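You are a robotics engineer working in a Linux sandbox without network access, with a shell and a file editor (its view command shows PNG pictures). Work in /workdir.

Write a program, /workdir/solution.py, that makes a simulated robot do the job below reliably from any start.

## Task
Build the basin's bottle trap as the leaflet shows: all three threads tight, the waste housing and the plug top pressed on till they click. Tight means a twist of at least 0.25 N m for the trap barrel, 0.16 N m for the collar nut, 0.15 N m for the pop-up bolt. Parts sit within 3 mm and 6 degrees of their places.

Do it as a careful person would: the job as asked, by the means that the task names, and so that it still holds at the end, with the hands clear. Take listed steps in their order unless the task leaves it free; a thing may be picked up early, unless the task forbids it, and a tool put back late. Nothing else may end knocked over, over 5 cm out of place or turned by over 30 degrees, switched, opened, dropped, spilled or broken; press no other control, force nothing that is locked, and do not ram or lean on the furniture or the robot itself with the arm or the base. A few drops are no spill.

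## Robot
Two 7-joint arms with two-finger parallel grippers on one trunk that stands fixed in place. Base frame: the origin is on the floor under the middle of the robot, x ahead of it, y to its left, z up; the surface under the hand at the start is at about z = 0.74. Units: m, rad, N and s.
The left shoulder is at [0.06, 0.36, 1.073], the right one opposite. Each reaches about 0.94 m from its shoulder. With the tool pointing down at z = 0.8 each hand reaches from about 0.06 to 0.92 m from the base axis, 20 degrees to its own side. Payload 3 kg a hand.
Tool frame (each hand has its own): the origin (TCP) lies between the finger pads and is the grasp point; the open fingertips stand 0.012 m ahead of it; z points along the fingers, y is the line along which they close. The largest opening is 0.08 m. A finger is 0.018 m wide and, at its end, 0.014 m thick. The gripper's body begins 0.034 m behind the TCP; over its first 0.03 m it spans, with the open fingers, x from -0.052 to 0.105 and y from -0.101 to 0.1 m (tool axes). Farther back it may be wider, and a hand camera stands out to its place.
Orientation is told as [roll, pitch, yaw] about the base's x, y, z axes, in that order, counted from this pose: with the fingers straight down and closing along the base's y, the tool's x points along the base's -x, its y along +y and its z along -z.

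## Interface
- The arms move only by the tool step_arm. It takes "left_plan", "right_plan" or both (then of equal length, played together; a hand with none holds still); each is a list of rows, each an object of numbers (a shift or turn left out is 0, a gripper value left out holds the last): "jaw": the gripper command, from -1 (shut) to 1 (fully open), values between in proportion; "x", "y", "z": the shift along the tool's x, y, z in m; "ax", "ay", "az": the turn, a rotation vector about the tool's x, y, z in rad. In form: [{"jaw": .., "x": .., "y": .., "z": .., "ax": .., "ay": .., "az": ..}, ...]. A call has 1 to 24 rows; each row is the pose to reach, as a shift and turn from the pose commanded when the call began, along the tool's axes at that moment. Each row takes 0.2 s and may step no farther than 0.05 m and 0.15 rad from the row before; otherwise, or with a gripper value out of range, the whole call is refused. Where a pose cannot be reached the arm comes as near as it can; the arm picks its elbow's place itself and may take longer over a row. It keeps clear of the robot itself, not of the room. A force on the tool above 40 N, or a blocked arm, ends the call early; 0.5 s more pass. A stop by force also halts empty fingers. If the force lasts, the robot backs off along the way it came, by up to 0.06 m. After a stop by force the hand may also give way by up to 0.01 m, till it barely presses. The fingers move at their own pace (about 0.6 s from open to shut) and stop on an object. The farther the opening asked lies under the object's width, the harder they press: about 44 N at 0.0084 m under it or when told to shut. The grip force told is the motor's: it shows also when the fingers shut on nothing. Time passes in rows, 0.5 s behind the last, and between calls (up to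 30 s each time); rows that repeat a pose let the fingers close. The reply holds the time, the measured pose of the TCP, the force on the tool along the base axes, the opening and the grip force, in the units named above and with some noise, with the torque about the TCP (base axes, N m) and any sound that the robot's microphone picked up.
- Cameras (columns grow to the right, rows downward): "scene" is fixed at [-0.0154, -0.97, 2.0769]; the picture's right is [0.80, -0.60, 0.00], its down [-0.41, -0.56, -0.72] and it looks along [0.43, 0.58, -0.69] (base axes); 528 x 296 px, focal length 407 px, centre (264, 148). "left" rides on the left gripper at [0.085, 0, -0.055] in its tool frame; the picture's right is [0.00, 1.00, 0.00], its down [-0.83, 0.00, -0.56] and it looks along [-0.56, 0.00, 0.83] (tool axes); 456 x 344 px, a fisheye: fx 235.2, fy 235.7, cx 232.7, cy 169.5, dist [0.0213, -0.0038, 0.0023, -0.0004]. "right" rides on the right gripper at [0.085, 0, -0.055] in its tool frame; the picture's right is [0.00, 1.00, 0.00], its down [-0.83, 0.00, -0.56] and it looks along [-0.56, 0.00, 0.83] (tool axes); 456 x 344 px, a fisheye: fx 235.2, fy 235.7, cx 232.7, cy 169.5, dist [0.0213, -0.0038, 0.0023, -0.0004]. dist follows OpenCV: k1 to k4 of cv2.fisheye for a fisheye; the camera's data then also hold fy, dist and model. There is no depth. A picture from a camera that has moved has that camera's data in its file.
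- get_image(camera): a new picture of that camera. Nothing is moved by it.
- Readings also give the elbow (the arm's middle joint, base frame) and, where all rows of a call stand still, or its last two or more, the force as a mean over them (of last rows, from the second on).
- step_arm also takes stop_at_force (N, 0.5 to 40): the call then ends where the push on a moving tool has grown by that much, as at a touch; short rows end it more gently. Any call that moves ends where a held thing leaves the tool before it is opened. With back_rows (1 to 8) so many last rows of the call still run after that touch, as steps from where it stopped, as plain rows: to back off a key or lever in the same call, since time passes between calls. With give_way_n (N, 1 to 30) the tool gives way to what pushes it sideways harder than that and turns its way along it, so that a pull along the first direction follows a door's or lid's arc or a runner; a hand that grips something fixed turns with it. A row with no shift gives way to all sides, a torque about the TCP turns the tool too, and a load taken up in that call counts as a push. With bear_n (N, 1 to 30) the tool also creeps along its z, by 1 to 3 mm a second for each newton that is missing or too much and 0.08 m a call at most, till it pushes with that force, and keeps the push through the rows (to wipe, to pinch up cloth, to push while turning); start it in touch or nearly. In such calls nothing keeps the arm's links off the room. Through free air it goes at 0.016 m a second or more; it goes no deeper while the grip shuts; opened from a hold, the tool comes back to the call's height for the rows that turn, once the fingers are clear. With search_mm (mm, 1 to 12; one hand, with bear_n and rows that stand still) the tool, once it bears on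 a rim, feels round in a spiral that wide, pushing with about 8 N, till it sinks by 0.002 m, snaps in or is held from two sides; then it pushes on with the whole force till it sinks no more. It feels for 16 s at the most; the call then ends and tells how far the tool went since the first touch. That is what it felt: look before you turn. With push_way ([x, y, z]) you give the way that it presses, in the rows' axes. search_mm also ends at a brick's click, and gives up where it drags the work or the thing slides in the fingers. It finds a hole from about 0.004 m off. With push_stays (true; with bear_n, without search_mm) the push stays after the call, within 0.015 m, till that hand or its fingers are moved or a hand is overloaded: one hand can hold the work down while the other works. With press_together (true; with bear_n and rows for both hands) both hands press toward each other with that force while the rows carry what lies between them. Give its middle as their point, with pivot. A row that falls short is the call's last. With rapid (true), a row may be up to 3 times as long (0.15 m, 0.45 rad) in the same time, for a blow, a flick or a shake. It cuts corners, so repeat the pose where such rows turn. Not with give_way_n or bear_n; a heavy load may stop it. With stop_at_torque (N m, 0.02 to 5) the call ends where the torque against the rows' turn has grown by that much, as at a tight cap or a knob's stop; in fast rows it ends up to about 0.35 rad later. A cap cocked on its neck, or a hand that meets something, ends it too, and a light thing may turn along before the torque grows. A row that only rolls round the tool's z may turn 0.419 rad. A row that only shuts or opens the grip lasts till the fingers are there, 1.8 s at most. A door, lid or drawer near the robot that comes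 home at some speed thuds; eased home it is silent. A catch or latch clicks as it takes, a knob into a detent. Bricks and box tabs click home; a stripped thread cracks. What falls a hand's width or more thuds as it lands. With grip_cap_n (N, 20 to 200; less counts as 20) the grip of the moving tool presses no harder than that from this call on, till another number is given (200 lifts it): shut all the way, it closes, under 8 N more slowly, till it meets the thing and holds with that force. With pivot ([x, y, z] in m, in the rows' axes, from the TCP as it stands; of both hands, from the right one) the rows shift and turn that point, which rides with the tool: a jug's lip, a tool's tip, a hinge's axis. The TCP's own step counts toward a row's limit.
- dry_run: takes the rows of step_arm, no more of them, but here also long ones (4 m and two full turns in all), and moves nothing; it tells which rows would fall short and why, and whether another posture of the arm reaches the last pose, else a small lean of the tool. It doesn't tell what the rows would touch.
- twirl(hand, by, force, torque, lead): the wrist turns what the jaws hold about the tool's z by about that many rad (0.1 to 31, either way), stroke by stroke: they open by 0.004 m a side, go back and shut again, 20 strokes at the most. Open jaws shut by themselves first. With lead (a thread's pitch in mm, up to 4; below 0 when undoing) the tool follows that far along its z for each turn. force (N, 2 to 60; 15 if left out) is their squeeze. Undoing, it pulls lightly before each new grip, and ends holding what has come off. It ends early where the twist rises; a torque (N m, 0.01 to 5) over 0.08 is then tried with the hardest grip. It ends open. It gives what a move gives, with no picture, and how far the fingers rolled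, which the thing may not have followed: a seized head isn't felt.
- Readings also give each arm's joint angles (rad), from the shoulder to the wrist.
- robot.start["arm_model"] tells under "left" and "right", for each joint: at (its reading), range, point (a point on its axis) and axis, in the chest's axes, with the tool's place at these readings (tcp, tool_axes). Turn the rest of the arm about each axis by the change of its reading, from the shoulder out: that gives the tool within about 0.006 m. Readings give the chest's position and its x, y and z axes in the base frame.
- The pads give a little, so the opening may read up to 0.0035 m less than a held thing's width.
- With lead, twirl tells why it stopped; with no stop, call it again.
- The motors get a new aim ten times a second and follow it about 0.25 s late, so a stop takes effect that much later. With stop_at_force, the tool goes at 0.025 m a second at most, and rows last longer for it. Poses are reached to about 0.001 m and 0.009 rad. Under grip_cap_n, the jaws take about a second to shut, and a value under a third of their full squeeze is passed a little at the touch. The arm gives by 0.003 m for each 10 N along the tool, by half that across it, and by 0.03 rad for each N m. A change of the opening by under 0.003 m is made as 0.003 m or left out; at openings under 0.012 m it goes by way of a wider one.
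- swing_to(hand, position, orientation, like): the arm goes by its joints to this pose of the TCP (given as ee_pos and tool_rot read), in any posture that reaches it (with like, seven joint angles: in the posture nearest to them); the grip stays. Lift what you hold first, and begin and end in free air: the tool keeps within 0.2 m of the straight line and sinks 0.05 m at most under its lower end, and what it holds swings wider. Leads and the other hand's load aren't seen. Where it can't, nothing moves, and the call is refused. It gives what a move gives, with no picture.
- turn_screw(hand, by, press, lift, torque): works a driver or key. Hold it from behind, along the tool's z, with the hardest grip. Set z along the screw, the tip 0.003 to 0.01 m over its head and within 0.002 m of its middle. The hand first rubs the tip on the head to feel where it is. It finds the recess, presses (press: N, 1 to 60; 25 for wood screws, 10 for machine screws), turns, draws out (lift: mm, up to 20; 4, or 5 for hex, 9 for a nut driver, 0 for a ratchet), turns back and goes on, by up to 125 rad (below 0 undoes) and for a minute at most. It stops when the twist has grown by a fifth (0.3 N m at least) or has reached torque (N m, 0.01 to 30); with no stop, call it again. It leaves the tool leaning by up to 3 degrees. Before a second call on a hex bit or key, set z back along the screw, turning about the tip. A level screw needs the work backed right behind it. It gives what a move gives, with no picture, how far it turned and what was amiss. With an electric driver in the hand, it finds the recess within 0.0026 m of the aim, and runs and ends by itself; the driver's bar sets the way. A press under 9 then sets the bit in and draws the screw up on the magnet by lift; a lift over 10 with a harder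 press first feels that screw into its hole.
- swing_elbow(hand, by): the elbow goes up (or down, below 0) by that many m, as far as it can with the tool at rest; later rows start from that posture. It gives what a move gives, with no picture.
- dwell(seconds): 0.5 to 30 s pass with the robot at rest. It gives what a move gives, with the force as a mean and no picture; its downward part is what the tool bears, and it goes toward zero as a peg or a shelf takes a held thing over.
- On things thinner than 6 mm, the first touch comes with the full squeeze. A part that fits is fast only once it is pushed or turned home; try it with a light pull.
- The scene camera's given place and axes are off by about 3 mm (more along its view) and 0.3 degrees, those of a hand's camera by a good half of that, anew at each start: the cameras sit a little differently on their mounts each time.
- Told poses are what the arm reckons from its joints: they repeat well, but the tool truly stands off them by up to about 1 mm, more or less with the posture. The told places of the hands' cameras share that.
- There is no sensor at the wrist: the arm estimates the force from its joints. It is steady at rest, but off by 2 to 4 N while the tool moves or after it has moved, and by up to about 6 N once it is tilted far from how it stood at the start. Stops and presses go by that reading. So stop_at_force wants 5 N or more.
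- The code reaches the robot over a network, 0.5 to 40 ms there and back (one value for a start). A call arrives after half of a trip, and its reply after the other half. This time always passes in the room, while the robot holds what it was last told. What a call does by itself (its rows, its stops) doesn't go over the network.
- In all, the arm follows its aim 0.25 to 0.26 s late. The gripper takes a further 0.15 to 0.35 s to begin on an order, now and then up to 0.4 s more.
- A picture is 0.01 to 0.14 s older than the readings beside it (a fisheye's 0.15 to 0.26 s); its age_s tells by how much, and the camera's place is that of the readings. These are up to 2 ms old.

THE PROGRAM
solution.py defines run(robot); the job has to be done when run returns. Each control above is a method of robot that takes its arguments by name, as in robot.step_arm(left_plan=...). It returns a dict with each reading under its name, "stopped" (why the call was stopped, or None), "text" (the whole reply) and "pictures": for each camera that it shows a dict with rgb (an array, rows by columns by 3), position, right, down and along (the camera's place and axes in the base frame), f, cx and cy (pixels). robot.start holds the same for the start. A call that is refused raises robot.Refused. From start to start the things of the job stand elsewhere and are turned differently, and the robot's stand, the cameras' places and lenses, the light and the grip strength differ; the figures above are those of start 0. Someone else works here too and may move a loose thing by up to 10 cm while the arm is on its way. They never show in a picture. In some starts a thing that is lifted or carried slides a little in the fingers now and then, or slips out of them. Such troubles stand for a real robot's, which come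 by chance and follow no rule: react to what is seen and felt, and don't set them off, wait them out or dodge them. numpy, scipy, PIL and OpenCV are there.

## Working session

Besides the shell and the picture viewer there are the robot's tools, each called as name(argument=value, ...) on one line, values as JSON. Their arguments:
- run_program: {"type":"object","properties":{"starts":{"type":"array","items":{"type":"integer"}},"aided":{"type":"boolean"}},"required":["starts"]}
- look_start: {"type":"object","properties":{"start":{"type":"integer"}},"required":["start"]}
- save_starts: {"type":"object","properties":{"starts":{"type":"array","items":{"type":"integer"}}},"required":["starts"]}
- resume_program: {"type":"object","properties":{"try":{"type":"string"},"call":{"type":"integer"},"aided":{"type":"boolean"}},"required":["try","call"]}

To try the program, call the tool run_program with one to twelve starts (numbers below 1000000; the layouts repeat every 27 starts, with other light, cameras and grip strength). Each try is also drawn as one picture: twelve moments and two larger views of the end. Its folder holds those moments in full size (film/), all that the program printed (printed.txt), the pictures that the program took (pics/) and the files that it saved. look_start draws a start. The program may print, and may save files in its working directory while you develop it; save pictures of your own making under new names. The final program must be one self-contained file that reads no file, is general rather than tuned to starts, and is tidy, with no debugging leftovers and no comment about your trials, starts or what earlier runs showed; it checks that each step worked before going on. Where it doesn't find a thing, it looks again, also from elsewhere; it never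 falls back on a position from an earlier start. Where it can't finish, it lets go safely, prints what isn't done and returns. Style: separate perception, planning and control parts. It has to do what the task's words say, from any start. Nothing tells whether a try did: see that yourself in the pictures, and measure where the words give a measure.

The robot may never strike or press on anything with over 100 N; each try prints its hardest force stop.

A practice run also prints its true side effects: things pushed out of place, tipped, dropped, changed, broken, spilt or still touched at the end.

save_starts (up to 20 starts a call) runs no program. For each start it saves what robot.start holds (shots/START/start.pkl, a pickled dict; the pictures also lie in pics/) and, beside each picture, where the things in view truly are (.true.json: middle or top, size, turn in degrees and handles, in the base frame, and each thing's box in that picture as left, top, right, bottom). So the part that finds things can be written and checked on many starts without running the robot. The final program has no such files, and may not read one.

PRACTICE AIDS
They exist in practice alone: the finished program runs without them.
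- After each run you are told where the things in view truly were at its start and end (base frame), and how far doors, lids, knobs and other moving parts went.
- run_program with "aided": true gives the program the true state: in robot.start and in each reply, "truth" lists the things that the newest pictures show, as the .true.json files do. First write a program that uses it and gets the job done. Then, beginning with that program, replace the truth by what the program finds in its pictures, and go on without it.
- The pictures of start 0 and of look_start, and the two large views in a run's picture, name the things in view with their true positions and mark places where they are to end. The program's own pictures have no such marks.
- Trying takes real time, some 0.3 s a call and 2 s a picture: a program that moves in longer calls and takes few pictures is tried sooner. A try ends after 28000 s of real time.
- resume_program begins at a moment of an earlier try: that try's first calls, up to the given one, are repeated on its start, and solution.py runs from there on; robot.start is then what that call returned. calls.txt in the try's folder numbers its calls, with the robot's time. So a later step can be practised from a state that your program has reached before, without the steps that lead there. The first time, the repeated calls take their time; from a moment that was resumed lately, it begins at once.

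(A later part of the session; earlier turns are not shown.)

```bash
cd /workdir && wc -l src/*.py solution.py devtail.py mk.py dv.py && cat mk.py devtail.py && cat src/10_geometry.py src/20_shapes.py
```

```text
   252 src/10_geometry.py
   171 src/20_shapes.py
   446 src/30_perception.py
   544 src/40_planning.py
   331 src/50_control.py
   547 src/60_job.py
  2385 solution.py
    92 devtail.py
     6 mk.py
    41 dv.py
  4815 total
import sys,glob
src=''.join(open(f).read() for f in sorted(glob.glob('/workdir/src/*.py')))
if sys.argv[1]=='dev':
    res=sys.argv[2] if len(sys.argv)>2 else None
    src+=f'\nRESUME={res!r}\n'+open('/workdir/devtail.py').read()
open('/workdir/solution.py','w').write(src); compile(src,'s','exec')


# ---- dev ----
import pickle, traceback, functools
_S=dict(n=0,saved=[],depth=0,rig=None,truth={},t0=time.time()); _F=open('log.txt','w')
_TN={'hair sieve':'sieve','base seal':'seal','dip tube':'tube','tube washer':'washer','waste gasket':'gasket','strainer flange':'flange','trap barrel':'barrel','collar nut':'nut','waste housing':'housing','pop-up bolt':'bolt','plug top':'plug','trap base':'base'}
def _f(x):
    if isinstance(x,Pose): return f'<{x.t[0]*1000:.1f} {x.t[1]*1000:.1f} {x.t[2]*1000:.1f} t{np.degrees(x.tilt):.1f} x{np.degrees(azimuth(x.R[:,0])):.0f}>'
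    if isinstance(x,(float,np.floating)): return f'{x:.4g}'
    if isinstance(x,np.ndarray): return str(np.round(x,4).tolist())
    if isinstance(x,Carry): return f'Carry({x.cost:.1f} {x.hand} {_f(x.grasp)})'
    if isinstance(x,Grasp): return f'G{_f(x.tool)}w{x.width}'
    if isinstance(x,(tuple,list)): return '('+' '.join(map(_f,x))+')' if len(x)<7 else f'[{len(x)}]'
    if isinstance(x,View): return f'v{x.k}'
    if isinstance(x,(str,int,bool,np.bool_)) or x is None: return str(x)
    return '.'
def _log(*a):
    r=_S['rig']; _F.write(f"{_S['n']:4d} {r.readings['time_s'] if r else 0:6.0f} "+' '*_S['depth']+' '.join(map(_f,a))+'\n'); _F.flush()
_print=print
def print(*a): _log('PRINT',*a); _print(f"[{_S['n']}]",*[str(x)[:170] for x in a])
def _tr(n):
    t=_S['truth'].get(n)
    return f"TRUTH {t['centre']} t{t['tilt']} y{t['yaw']}" if t else ''
def _trace(owner,name,after=None,enter=True):
    f=owner[name] if isinstance(owner,dict) else getattr(owner,name)
    def g(*a,**k):
        args=a if isinstance(owner,dict) else a[1:]
        if enter: _log(name,*args)
        _S['depth']+=1; t=time.process_time()
        try: r=f(*a,**k)
        finally: _S['depth']-=1
        t=time.process_time()-t
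        if not enter: _log(name,*args,'->',r,after(a,r) if after else '',f'cpu{t:.0f}' if t>2 else '')
        return r
    owner.__setitem__(name,g) if isinstance(owner,dict) else setattr(owner,name,g)
_call=Rig.call
def _c(self,control,**k):
    _S['n']+=1; _S['rig']=self; r=_call(self,control,**k)
    if r.get('stopped') and 'as was asked' not in r['stopped']: _log('STOPPED',r['stopped'])
    for l in r['text'].split('\n'):
        if 'heard' in l or 'fall short' in l: _log('TEXT',l[:220])
    return r
Rig.call=_c
_look=Rig.look
def _l(self,hand):
    v=_look(self,hand); v.k=len(_S['saved']); R=self.readings
    _S['truth']={_TN[t['name']]:t for t in R.get('truth') or [] if t['name'] in _TN}
    _S['saved'].append(dict(name=str(_S['n']),cam=hand,pic=R['pictures'][hand],truth=R.get('truth'),read={k:x for k,x in R.items() if k.startswith(hand)},
        things={k:(p.t,p.R) for k,p in _S['job'].world.things.items()},built=list(_S['job'].world.built),mounts={h:(m.t,m.R) for h,m in self.mounts.items()}))
    return v
Rig.look=_l
def _mid(a,r):
    if r[1] is None: return ''
    off=SHAPES[a[0]].middle+(0.0175*X if a[0]=='barrel' else 0); return f'mid{_f(r[1](off))} '+_tr(a[0])
def _held(a,r):
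    off=SHAPES[a[0]].middle+(0.0175*X if a[0]=='barrel' else 0); d=a[1].gap(r[1]); return f'd{_f(r[1].t-a[1].t)} a{d[1]:.3f} mid{_f((a[2][-1].tool@r[1])(off))} '+_tr(a[0])
G=globals()
for n in('refit','fit_on_trap','search'): _trace(G,n,_mid,False)
_trace(G,'fit_held',_held,False); _trace(G,'thread_ripple',None,False)
_trace(Rig,'feel',lambda a,r:f'at{_f(a[0].pose(a[1]))} F{_f(a[0].force(a[1]))}',False)
_trace(Rig,'grip',lambda a,r:f"w{a[0].width(a[1])} f{a[0].readings[a[1]+'_finger_force']}",False)
_trace(Rig,'push',lambda a,r:f'z{a[0].pose(a[1]).t[2]:.4f} F{_f(a[0].force(a[1]))}',False)
_trace(Rig,'moment',None,False); _trace(Rig,'swing')
for n in('to_trap','to_free_spot','will_be_blocked','counter','outlet_turn'): _trace(Planner,n,None,False)
for n in('travel','park','take','let_go','lower','press','wind','twist'): _trace(Hands,n)
for n in('survey','find','inspect','look_at'): _trace(Scout,n)
for n in('recover','move_aside','set_down','put_on','press_on','turn_part','tighten','release_trap'): _trace(Job,n)
_trace(Job,'sight_taker',lambda a,r:_f(a[0].world.things[STEPS[a[1]].taker])+_tr(STEPS[a[1]].taker),False)
_install=Job.install
def _i(self,name):
    _log('=====',name,f"real{time.time()-_S['t0']:.0f} cpu{time.process_time():.0f}"); w=self.world; P=lambda p:(p.t,p.R)
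    pickle.dump(dict(things={k:P(p) for k,p in w.things.items()},board=P(w.board),built=w.built,mounts={h:P(m) for h,m in self.rig.mounts.items()},done=self.done,at_work=self.hands.at_work,inspected=self.scout.inspected,start=_S['start'],n=_S['n'],readings={k:x for k,x in self.rig.readings.items() if k not in('pictures','truth')}),open(f"state{_S['n']}.pkl",'wb'))
    return _install(self,name)
Job.install=_i
def run(robot):
    st=pickle.load(open(RESUME,'rb')) if RESUME else None
    if st:
        for k,x in {**st['readings'],**st['start']}.items(): robot.start.setdefault(k,x)
    _S['start']={k:robot.start[k] for k in('arm_model','chest position','chest axes')}
    job=_S['job']=Job(robot); _S['rig']=job.rig
    try:
        try:
            if st:
                w=job.world; w.board=Pose(*st['board']); w.things.update({k:Pose(*p) for k,p in st['things'].items()}); w.built+=st['built']; job.done+=st['done']
                job.rig.mounts.update({h:Pose(*p) for h,p in st['mounts'].items()}); job.hands.at_work.update(st['at_work']); job.scout.inspected|=st['inspected']; _S['n']=st['n']
                for name in STEPS:
                    if name not in job.done: job.attempt(lambda:job.install(name),f'fitting the {name}'); job.done.append(name)
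            else: job.build()
        except Setback as s: print(f'Stopping: {s}')
        job.finish()
    except Exception: _print(traceback.format_exc()[-900:]); _log(traceback.format_exc())
    finally: pickle.dump(_S['saved'],open('saved.pkl','wb'))
"""Builds a basin's bottle trap from its loose parts with two arms.

Perception fits solids of revolution to the edges in the hand cameras' pictures.
Planning picks grasps and hand poses that the arms reach and that touch nothing.
Control moves the arms, guards every contact and works the threads.
The job goes through the leaflet's steps and checks each before the next.
"""
import copy
import time
from collections import namedtuple
from itertools import islice, pairwise, product

import cv2
import numpy as np
from scipy.spatial.transform import Rotation

# ======================================================================
# Geometry
# ======================================================================

X, Y, Z = np.eye(3)
HANDS = ("left", "right")
TABLE_Z = 0.740
BOARD_Z = TABLE_Z + 0.008
BOARD_HALF = np.array([0.1275, 0.37])
SPINS = np.linspace(0, 2 * np.pi, 24, endpoint=False)


def unit(v):
    return v / (np.linalg.norm(v, axis=-1, keepdims=True) + 1e-12)


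def heading(angle):
    return np.array([np.cos(angle), np.sin(angle), 0.0])


def azimuth(v):
    return float(np.arctan2(v[1], v[0]))


def wrap(angle):
    return (angle + np.pi) % (2 * np.pi) - np.pi


def between(a, b):
    """The angle between two unit vectors."""
    return float(np.arccos(np.clip(a @ b, -1, 1)))


def turn(vector):
    """The rotation matrix of a rotation vector."""
    return cv2.Rodrigues(np.asarray(vector, float))[0]


def turn_of(matrix):
    """The rotation vector of a rotation matrix."""
    return Rotation.from_matrix(matrix).as_rotvec()


def axes_from(z, x_hint):
    """Right-handed axes with the given z and with x as near as it can be to the hint."""
    z = unit(np.asarray(z, float))
    x = unit(x_hint - z * (z @ x_hint))
    return np.stack([x, np.cross(z, x), z], axis=1)


class Pose:
    """A rigid transform: the origin t and the axes R of one frame in another."""

    def __init__(self, t=(0, 0, 0), R=np.eye(3)):
        self.t, self.R = np.array(t, float), np.array(R, float)

    def __call__(self, points):
        return points @ self.R.T + self.t

    def __matmul__(self, other):
        return Pose(self(other.t), self.R @ other.R)

    def local(self, points):
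        return (points - self.t) @ self.R

    def inverse(self):
        return Pose(-self.t @ self.R, self.R.T)

    def shifted(self, shift):
        return Pose(self.t + shift, self.R)

    def backed(self, distance):
        """The pose drawn back along its own z."""
        return self.shifted(-distance * self.axis)

    def at_height(self, z):
        return self.shifted((z - self.t[2]) * Z)

    def turned(self, vector, about):
        M = turn(vector)
        return Pose(about + M @ (self.t - about), M @ self.R)

    def gap(self, other):
        """Distance and angle to another pose."""
        return np.linalg.norm(other.t - self.t), np.linalg.norm(turn_of(self.R.T @ other.R))

    def toward(self, other, share):
        return Pose(self.t + share * (other.t - self.t), self.R @ turn(share * turn_of(self.R.T @ other.R)))

    @property
    def axis(self):
        return self.R[:, 2]

    @property
    def tilt(self):
        return between(self.axis, Z)


def spun(pose, spins=SPINS):
    """The pose turned about the vertical through its origin by each of the angles."""
    return [pose.turned(spin * Z, pose.t) for spin in spins]


class Lathe:
    """A solid of revolution.

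    Its outline runs counter-clockwise through (radius, height, weight) in mm; the weight says how
    much the rim at that corner counts as an edge in a picture.
    """

    CELL, BORDER, STEP = 0.0005, 0.02, 0.0015

    def __init__(self, outline, frame=Pose()):
        corners = np.array(outline, float)
        self.frame = frame
        self.r, self.z, self.weight = corners[:, 0] / 1000, corners[:, 1] / 1000, corners[:, 2]
        self.dr, self.dz = np.roll(self.r, -1) - self.r, np.roll(self.z, -1) - self.z
        length = np.hypot(self.dr, self.dz)
        self.nr, self.nz = self.dz / length, -self.dr / length
        counts = (2 * np.pi * self.r / self.STEP).astype(int)
        self.rim = np.repeat(np.arange(len(counts)), counts)
        self.rim_angle = np.concatenate([np.linspace(0, 2 * np.pi, n, endpoint=False) for n in counts])
        counts = np.where(self.nr > 0.3, (length / self.STEP).astype(int), 0)
        self.wall = np.repeat(np.arange(len(counts)), counts)
        self.wall_share = np.concatenate([(np.arange(n) + 0.5) / max(n, 1) for n in counts])
        self.field = self._distance_field()

    def _distance_field(self):
        r, z = np.meshgrid(np.arange(0, self.r.max() + self.BORDER, self.CELL),
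                           np.arange(self.z.min() - self.BORDER, self.z.max() + self.BORDER, self.CELL))
        nearest, inside = np.full(r.shape, np.inf), np.zeros(r.shape, bool)
        for r0, z0, dr, dz in zip(self.r, self.z, self.dr, self.dz):
            if r0 == 0 and dr == 0:
                continue
            share = np.clip(((r - r0) * dr + (z - z0) * dz) / (dr * dr + dz * dz), 0, 1)
            nearest = np.minimum(nearest, np.hypot(r - r0 - share * dr, z - z0 - share * dz))
            if dz:
                inside ^= ((z0 > z) != (z0 + dz > z)) & (r < r0 + (z - z0) * dr / dz)
        return np.where(inside, -nearest, nearest).astype(np.float32)

    def distance(self, points):
        """Signed distance of points, given in the part's frame, from the surface."""
        p = self.frame.local(points)
        col = np.hypot(p[..., 0], p[..., 1]) / self.CELL
        row = (p[..., 2] - self.z.min() + self.BORDER) / self.CELL
        i = np.clip(np.rint(row), 0, self.field.shape[0] - 1).astype(int)
        j = np.minimum(np.rint(col), self.field.shape[1] - 1).astype(int)
        near = self.field[i, j]
        beyond = np.hypot(row - i, col - j)
        return near + np.where(beyond > 1, 0.8 * beyond * self.CELL, 0)

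    def edges(self, eye, stride):
        """Rims and limbs as seen from the eye: points, tangents, weights and places on the outline."""
        e = self.frame.local(eye)
        reach, bearing = np.hypot(e[0], e[1]) + 1e-9, azimuth(e)
        i, a = self.rim[::stride], self.rim_angle[::stride]
        out, up = reach * np.cos(a - bearing) - self.r[i], e[2] - self.z[i]
        before, after = (self.nr[k] * out + self.nz[k] * up > 0 for k in (i - 1, i))
        weight = np.where(before != after, np.maximum(self.weight[i], 0.6), self.weight[i] * before)
        j, share = self.wall[::stride], self.wall_share[::stride]
        cosine = (self.nr[j] * self.r[j] - self.nz[j] * (e[2] - self.z[j])) / (self.nr[j] * reach)
        spread = np.arccos(np.clip(cosine, -1, 1))
        b, j, share = np.r_[bearing + spread, bearing - spread], np.tile(j, 2), np.tile(share, 2)
        r, z = np.r_[self.r[i], self.r[j] + share * self.dr[j]], np.r_[self.z[i], self.z[j] + share * self.dz[j]]
        angle = np.r_[a, b]
        points = np.c_[r * np.cos(angle), r * np.sin(angle), z]
        tangents = np.r_[np.c_[-np.sin(a), np.cos(a), 0 * a],
                         np.c_[-self.nz[j] * np.cos(b), -self.nz[j] * np.sin(b), self.nr[j]]]
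        weight = np.r_[weight, np.tile(0.7 * (np.abs(cosine) < 0.98), 2)]
        keep = weight > 0
        return self.frame(points[keep]), tangents[keep] @ self.frame.R.T, weight[keep], np.r_[i, j + share][keep]

    def skin(self, spacing):
        """Points all over the surface and their normals, in the part's frame."""
        points, normals = [], []
        for r0, z0, dr, dz, nr, nz in zip(self.r, self.z, self.dr, self.dz, self.nr, self.nz):
            n = int(np.hypot(dr, dz) / spacing) + 1
            for share in (np.arange(n) + 0.5) / n:
                r = r0 + share * dr
                a = np.linspace(0, 2 * np.pi, int(2 * np.pi * r / spacing), endpoint=False)
                points.append(np.c_[r * np.cos(a), r * np.sin(a), z0 + share * dz + 0 * a])
                normals.append(np.c_[nr * np.cos(a), nr * np.sin(a), nz + 0 * a])
        return self.frame(np.concatenate(points)), np.concatenate(normals) @ self.frame.R.T


class Shape:
    """A thing's form and colour. Its frame has the origin at the foot and z along its axis."""

    def __init__(self, colour, *lathes):
        self.colour, self.lathes = colour, lathes
        self.height, self.radius = lathes[0].z.max(), lathes[0].r.max()
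        self.middle = self.height / 2 * Z
        skins = [lathe.skin(0.005) for lathe in lathes]
        self.skin, self.normals = (np.concatenate(columns) for columns in zip(*skins))
        self.bound = np.linalg.norm(self.skin - self.middle, axis=1).max() + 0.003
        self.round = len(lathes) == 1

    def distance(self, points):
        return np.minimum.reduce([lathe.distance(points) for lathe in self.lathes])

    def hides(self, points, eye):
        """Whether the shape lies between each point and the eye, all given in its frame."""
        ray = unit(eye - points)
        along = ((self.middle - points) * ray).sum(axis=1)
        aside = np.linalg.norm(points + along[:, None] * ray - self.middle, axis=1)
        near = np.flatnonzero((aside < self.bound) & (along > -self.bound))
        steps = np.maximum(along[near] - self.bound, 0.001)[:, None] + np.arange(0, 2 * self.bound, 0.002)
        hidden = np.zeros(len(points), bool)
        marched = points[near, None] + steps[..., None] * ray[near, None]
        hidden[near] = (self.distance(marched) < -0.0004).any(axis=1)
        return hidden

    def edges(self, eye, stride):
        found = [lathe.edges(eye, stride) for lathe in self.lathes]
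        points, tangents, weights, places = (np.concatenate(columns) for columns in zip(*found))
        seen = ~self.hides(points, eye)
        return points[seen], tangents[seen], weights[seen], places[seen]


class Slab:
    """The outline of the board's top, with its frame at the middle of the top."""

    colour, middle, bound = None, np.zeros(3), 0.4

    def edges(self, eye, stride):
        points, tangents = [], []
        for along, across in ((0, 1), (1, 0)):
            for side in (-1, 1):
                run = np.arange(0.01 - BOARD_HALF[along], BOARD_HALF[along] - 0.01, 0.006)
                points.append(run[:, None] * np.eye(3)[along] + side * BOARD_HALF[across] * np.eye(3)[across])
                tangents.append(np.tile(np.eye(3)[along], (len(run), 1)))
        points = np.concatenate(points)
        return points, np.concatenate(tangents), np.full(len(points), 0.5), np.zeros(len(points))

    def hides(self, points, eye):
        return np.zeros(len(points), bool)


# ======================================================================
# The things of the job
# ======================================================================

OUTLET_HEIGHT = 0.037
SHAPES = {
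    "board": Slab(),
    "peg": Shape("wood", Lathe([(0, 0, 0), (12.5, 0, .5), (12.5, 21, .5), (0, 21, 0)])),
    "socket": Shape("wood", Lathe([(4.5, 0, 0), (13, 0, .5), (13, 20, .5), (4.5, 20, 1)])),
    "holder": Shape("wood", Lathe([(29, 0, 0), (45, 0, .5), (45, 19.7, .3), (43, 22, .3), (29, 22, .5)])),
    "base": Shape("white", Lathe([
        (0, 0, 0), (28.1, 0, 0), (28, 42, .2), (25.1, 42, 0), (25.1, 55, 0), (24.3, 56, .5),
        (22.5, 56, 1), (22.5, 4, .3), (0, 4, 0)])),
    "sieve": Shape("green", Lathe([
        (0, 0, 0), (20.2, 0, 0), (20.2, 21, 0), (21, 21, 0), (21, 24.5, 1), (18.2, 24.5, 1), (18.2, 3, 0), (4, 3, 0),
        (4, 57, 0), (3, 58, .3), (0, 58, 0)])),
    "seal": Shape("blue", Lathe([(25.4, .6, 0), (28.9, 0, 0), (29, 4.8, .3), (25.3, 4.8, .3)])),
    "barrel": Shape("white", Lathe([
        (26.2, 0, 1), (28.5, 0, .5), (29.1, .6, 0), (29, 12.3, 0), (27.4, 12.6, .2), (27.4, 55.2, .2), (24.3, 58, .2),
        (20.2, 58, .3), (20.2, 71.2, 0), (19.3, 72, .5), (17.9, 72, 1), (17.9, 54, .3), (24, 54, 0), (24, 14, 0),
        (26, 14, 0)]), Lathe([
            (13, 23, 0), (15.8, 23, 0), (15.8, 54, .1), (16.9, 54, .2), (16.9, 63, 0), (15.9, 64, .5), (13, 64, 1)],
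            Pose(OUTLET_HEIGHT * Z, axes_from(X, Y)))),
    "tube": Shape("neutral", Lathe([(13, 0, 1), (15, 0, .3), (16, 1, 0), (16, 97, 0), (15, 98, .3), (13, 98, 1)])),
    "washer": Shape("red", Lathe([(16.7, .3, 0), (17.4, .3, 0), (19.7, 6.7, .3), (16.8, 6.7, .3)])),
    "nut": Shape("white", Lathe([
        (21, 0, 1), (25, 0, .5), (24.9, 20.1, 0), (24.1, 21, .5), (16.3, 21, 1), (16.3, 20.5, 0), (21, 18, 0)])),
    "housing": Shape("white", Lathe([
        (16.5, 0, 1), (20, 0, .5), (20, 14, 0), (25, 14, 0), (28.1, 18.2, 0), (28.1, 37.3, .5), (27.6, 37.8, 0),
        (22.6, 37.8, .3), (22.6, 42, .5), (20.6, 42, 1), (20.6, 18, 0), (16.5, 18, 0)])),
    "gasket": Shape("black", Lathe([(23.6, .7, 0), (28.9, .3, 0), (28.9, 6, .2), (23.4, 6, .2)])),
    "flange": Shape("neutral", Lathe([
        (5.5, 0, 0), (19, 0, .3), (19, 15.8, 0), (29.5, 15.8, 0), (29.5, 16.2, .3), (27, 19, .5), (17.9, 19, 1),
        (16.5, 2.8, .2), (5.1, 2.8, 1)])),
    "bolt": Shape("brass", Lathe([
        (0, 0, 0), (2.7, 0, .3), (3.8, 1.5, 0), (3.8, 12, 0), (10, 12, .3), (11, 13, .3), (11, 47.5, .3),
        (10, 48.5, .3), (3.7, 48.5, 0), (3.7, 59, 0), (2.9, 60, .3), (0, 60, 0)])),
    "plug": Shape("neutral", Lathe([
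        (0, 0, 0), (12, 0, 0), (12, 11, 0), (25, 13, 0), (29, 16.6, 0), (29, 17, .3), (22, 18.8, 0), (12, 20.4, 0),
        (0, 21, 0)])),
}

# Places on the board, from the holder in its middle.
FIXTURES = {"holder": (0, 0, 0), "peg": (0.06, 0.32, 0), "socket": (-0.07, -0.315, 0)}
RAILS = ((-0.068, 0.135), (-0.068, -0.225))
DISC = (0.06, -0.14)
RAILS_HALF, RAILS_Z = np.array([0.036, 0.02]), BOARD_Z + 0.009

# How a thing may rest, the likeliest first: the tilt of its axis in degrees.
RESTS = {
    "base": (0, 90), "seal": (0,), "sieve": (0, 90), "washer": (0,), "gasket": (0,), "bolt": (90,),
    "barrel": (90, 105, 0), "housing": (0, 90, 180), "nut": (0, 180, 90), "flange": (0, 180, 56), "tube": (0, 90),
    "plug": (0, 180, 38),
}

# The leaflet's steps. Heights are those of the part's foot over the board: where it ends, where it comes
# to rest when it is only put on, and where it may first meet a rim. It is aimed at the axis of its taker.
Step = namedtuple("Step", "seat rest entry taker")
STEPS = {
    "base": Step(0.0, 0.0, 0.022, "holder"),
    "sieve": Step(0.004, 0.004, 0.056, "base"),
    "seal": Step(0.042, 0.042, 0.056, "base"),
    "barrel": Step(0.047, 0.053, 0.056, "base"),
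    "tube": Step(0.062, 0.062, 0.119, "barrel"),
    "washer": Step(0.119, 0.119, 0.160, "tube"),
    "nut": Step(0.109, 0.115, 0.160, "tube"),
    "housing": Step(0.144, 0.145, 0.160, "tube"),
    "gasket": Step(0.182, 0.182, 0.186, "housing"),
    "flange": Step(0.174, 0.174, 0.186, "housing"),
    "bolt": Step(0.163, 0.170, 0.177, "flange"),
    "plug": Step(0.212, 0.213, 0.223, "bolt"),
}

# Threads: the pitch, the twist asked for, the squeeze under which the fingers slip at about twice that,
# and the part that the other hand holds against it.
Thread = namedtuple("Thread", "pitch twist squeeze counter")
THREADS = {
    "barrel": Thread(0.002, 0.25, 24, "base"),
    "nut": Thread(0.002, 0.16, 24, "barrel"),
    "bolt": Thread(0.00125, 0.15, 32, "housing"),
}
RINGS = ("seal", "washer", "gasket")
CLICKS = ("housing", "plug")

# Where the fingers take a part: its width there and the height of their lowest corner over its foot.
HOLDS = {
    "base": (0.056, 0.028), "sieve": (0.008, 0.048), "seal": (0.0036, 0.002), "barrel": (0.040, 0.0597),
    "tube": (0.032, 0.074), "washer": (0.0048, 0.0025), "nut": (0.050, 0.0105), "housing": (0.056, 0.018),
    "gasket": (0.0059, 0.0022), "flange": (0.059, 0.0045), "bolt": (0.022, 0.0325), "plug": (0.058, 0.0045),
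}
# The opening with which the fingertips press a part home.
PRESS_OPENINGS = {"seal": 0.0525, "washer": 0.0345, "gasket": 0.048, "housing": 0.032, "plug": 0.0}


class World:
    """Where the board and the parts are, as last seen, and which parts are built in."""

    def __init__(self):
        self.board, self.things, self.built = None, {}, []

    def changed(self, **things):
        """A copy in which these things lie elsewhere or, with None, are left out."""
        world = copy.copy(self)
        world.things = {name: pose for name, pose in {**self.things, **things}.items() if pose is not None}
        return world

    def set_board(self, board):
        self.board = board
        self.things.update({name: Pose(board(np.array(place, float))) for name, place in FIXTURES.items()})

    def floor(self, points, margin=0.0):
        """The height of what lies under the points: the table, the board or the rails on it."""
        if self.board is None:
            return np.full(points.shape[:-1], BOARD_Z)
        p = self.board.local(points)
        height = np.full(points.shape[:-1], TABLE_Z)
        for (x, y), half, top in [((0, 0), BOARD_HALF, BOARD_Z), *((at, RAILS_HALF, RAILS_Z) for at in RAILS)]:
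            height[(np.abs(p[..., 0] - x) < half[0] + margin) & (np.abs(p[..., 1] - y) < half[1] + margin)] = top
        return height

    def others(self, *names):
        return [(name, pose) for name, pose in self.things.items() if name not in names]

    def middle(self, name):
        return self.things[name](SHAPES[name].middle)

    def top(self, name):
        return self.things[name](SHAPES[name].skin)[:, 2].max()

    def loose(self):
        return [name for name in STEPS if name in self.things and name not in self.built]

    def with_trap(self, change):
        """A copy in which the change of pose is made to all the parts that are built in."""
        return self.changed(**{name: change(self.things[name]) for name in self.built})

    def before(self, name):
        """A copy in which all the steps before this part's are done."""
        world = self.changed()
        world.built = list(STEPS)[:list(STEPS).index(name)]
        for earlier in world.built:
            if earlier not in self.built:
                world.things[earlier] = world.place_for(earlier, STEPS[earlier].seat)
        return world

    def place_for(self, name, height):
        """The upright pose at this height over the board on the axis of the part that takes this one."""
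        taker = STEPS[name].taker
        return Pose(self.things[taker](SHAPES[taker].height * Z)).at_height(BOARD_Z + height)

    def is_at_trap(self, pose):
        return np.linalg.norm((pose.t - self.board.t)[:2]) < 0.03

    def aside(self, name):
        """How far a part's middle is from the trap's axis."""
        return np.linalg.norm((self.middle(name) - self.board.t)[:2])

    def proud(self, name):
        """How far a part stands over its seat."""
        return self.things[name].t[2] - BOARD_Z - STEPS[name].seat

    def is_put_on(self, name):
        """Whether a part sits on the trap, straight and as deep as it goes without being pressed or turned."""
        step, pose = STEPS[name], self.things[name]
        off = np.linalg.norm((pose.t - self.place_for(name, 0).t)[:2])
        if name in RINGS:
            return off < 0.004 and pose.tilt < 0.3 and -0.004 < self.proud(name) < step.entry - step.seat - 0.002 * (
                name != "gasket")
        return off < 0.003 and pose.tilt < 0.12 and -0.004 < self.proud(name) < step.rest - step.seat + 0.0035
```

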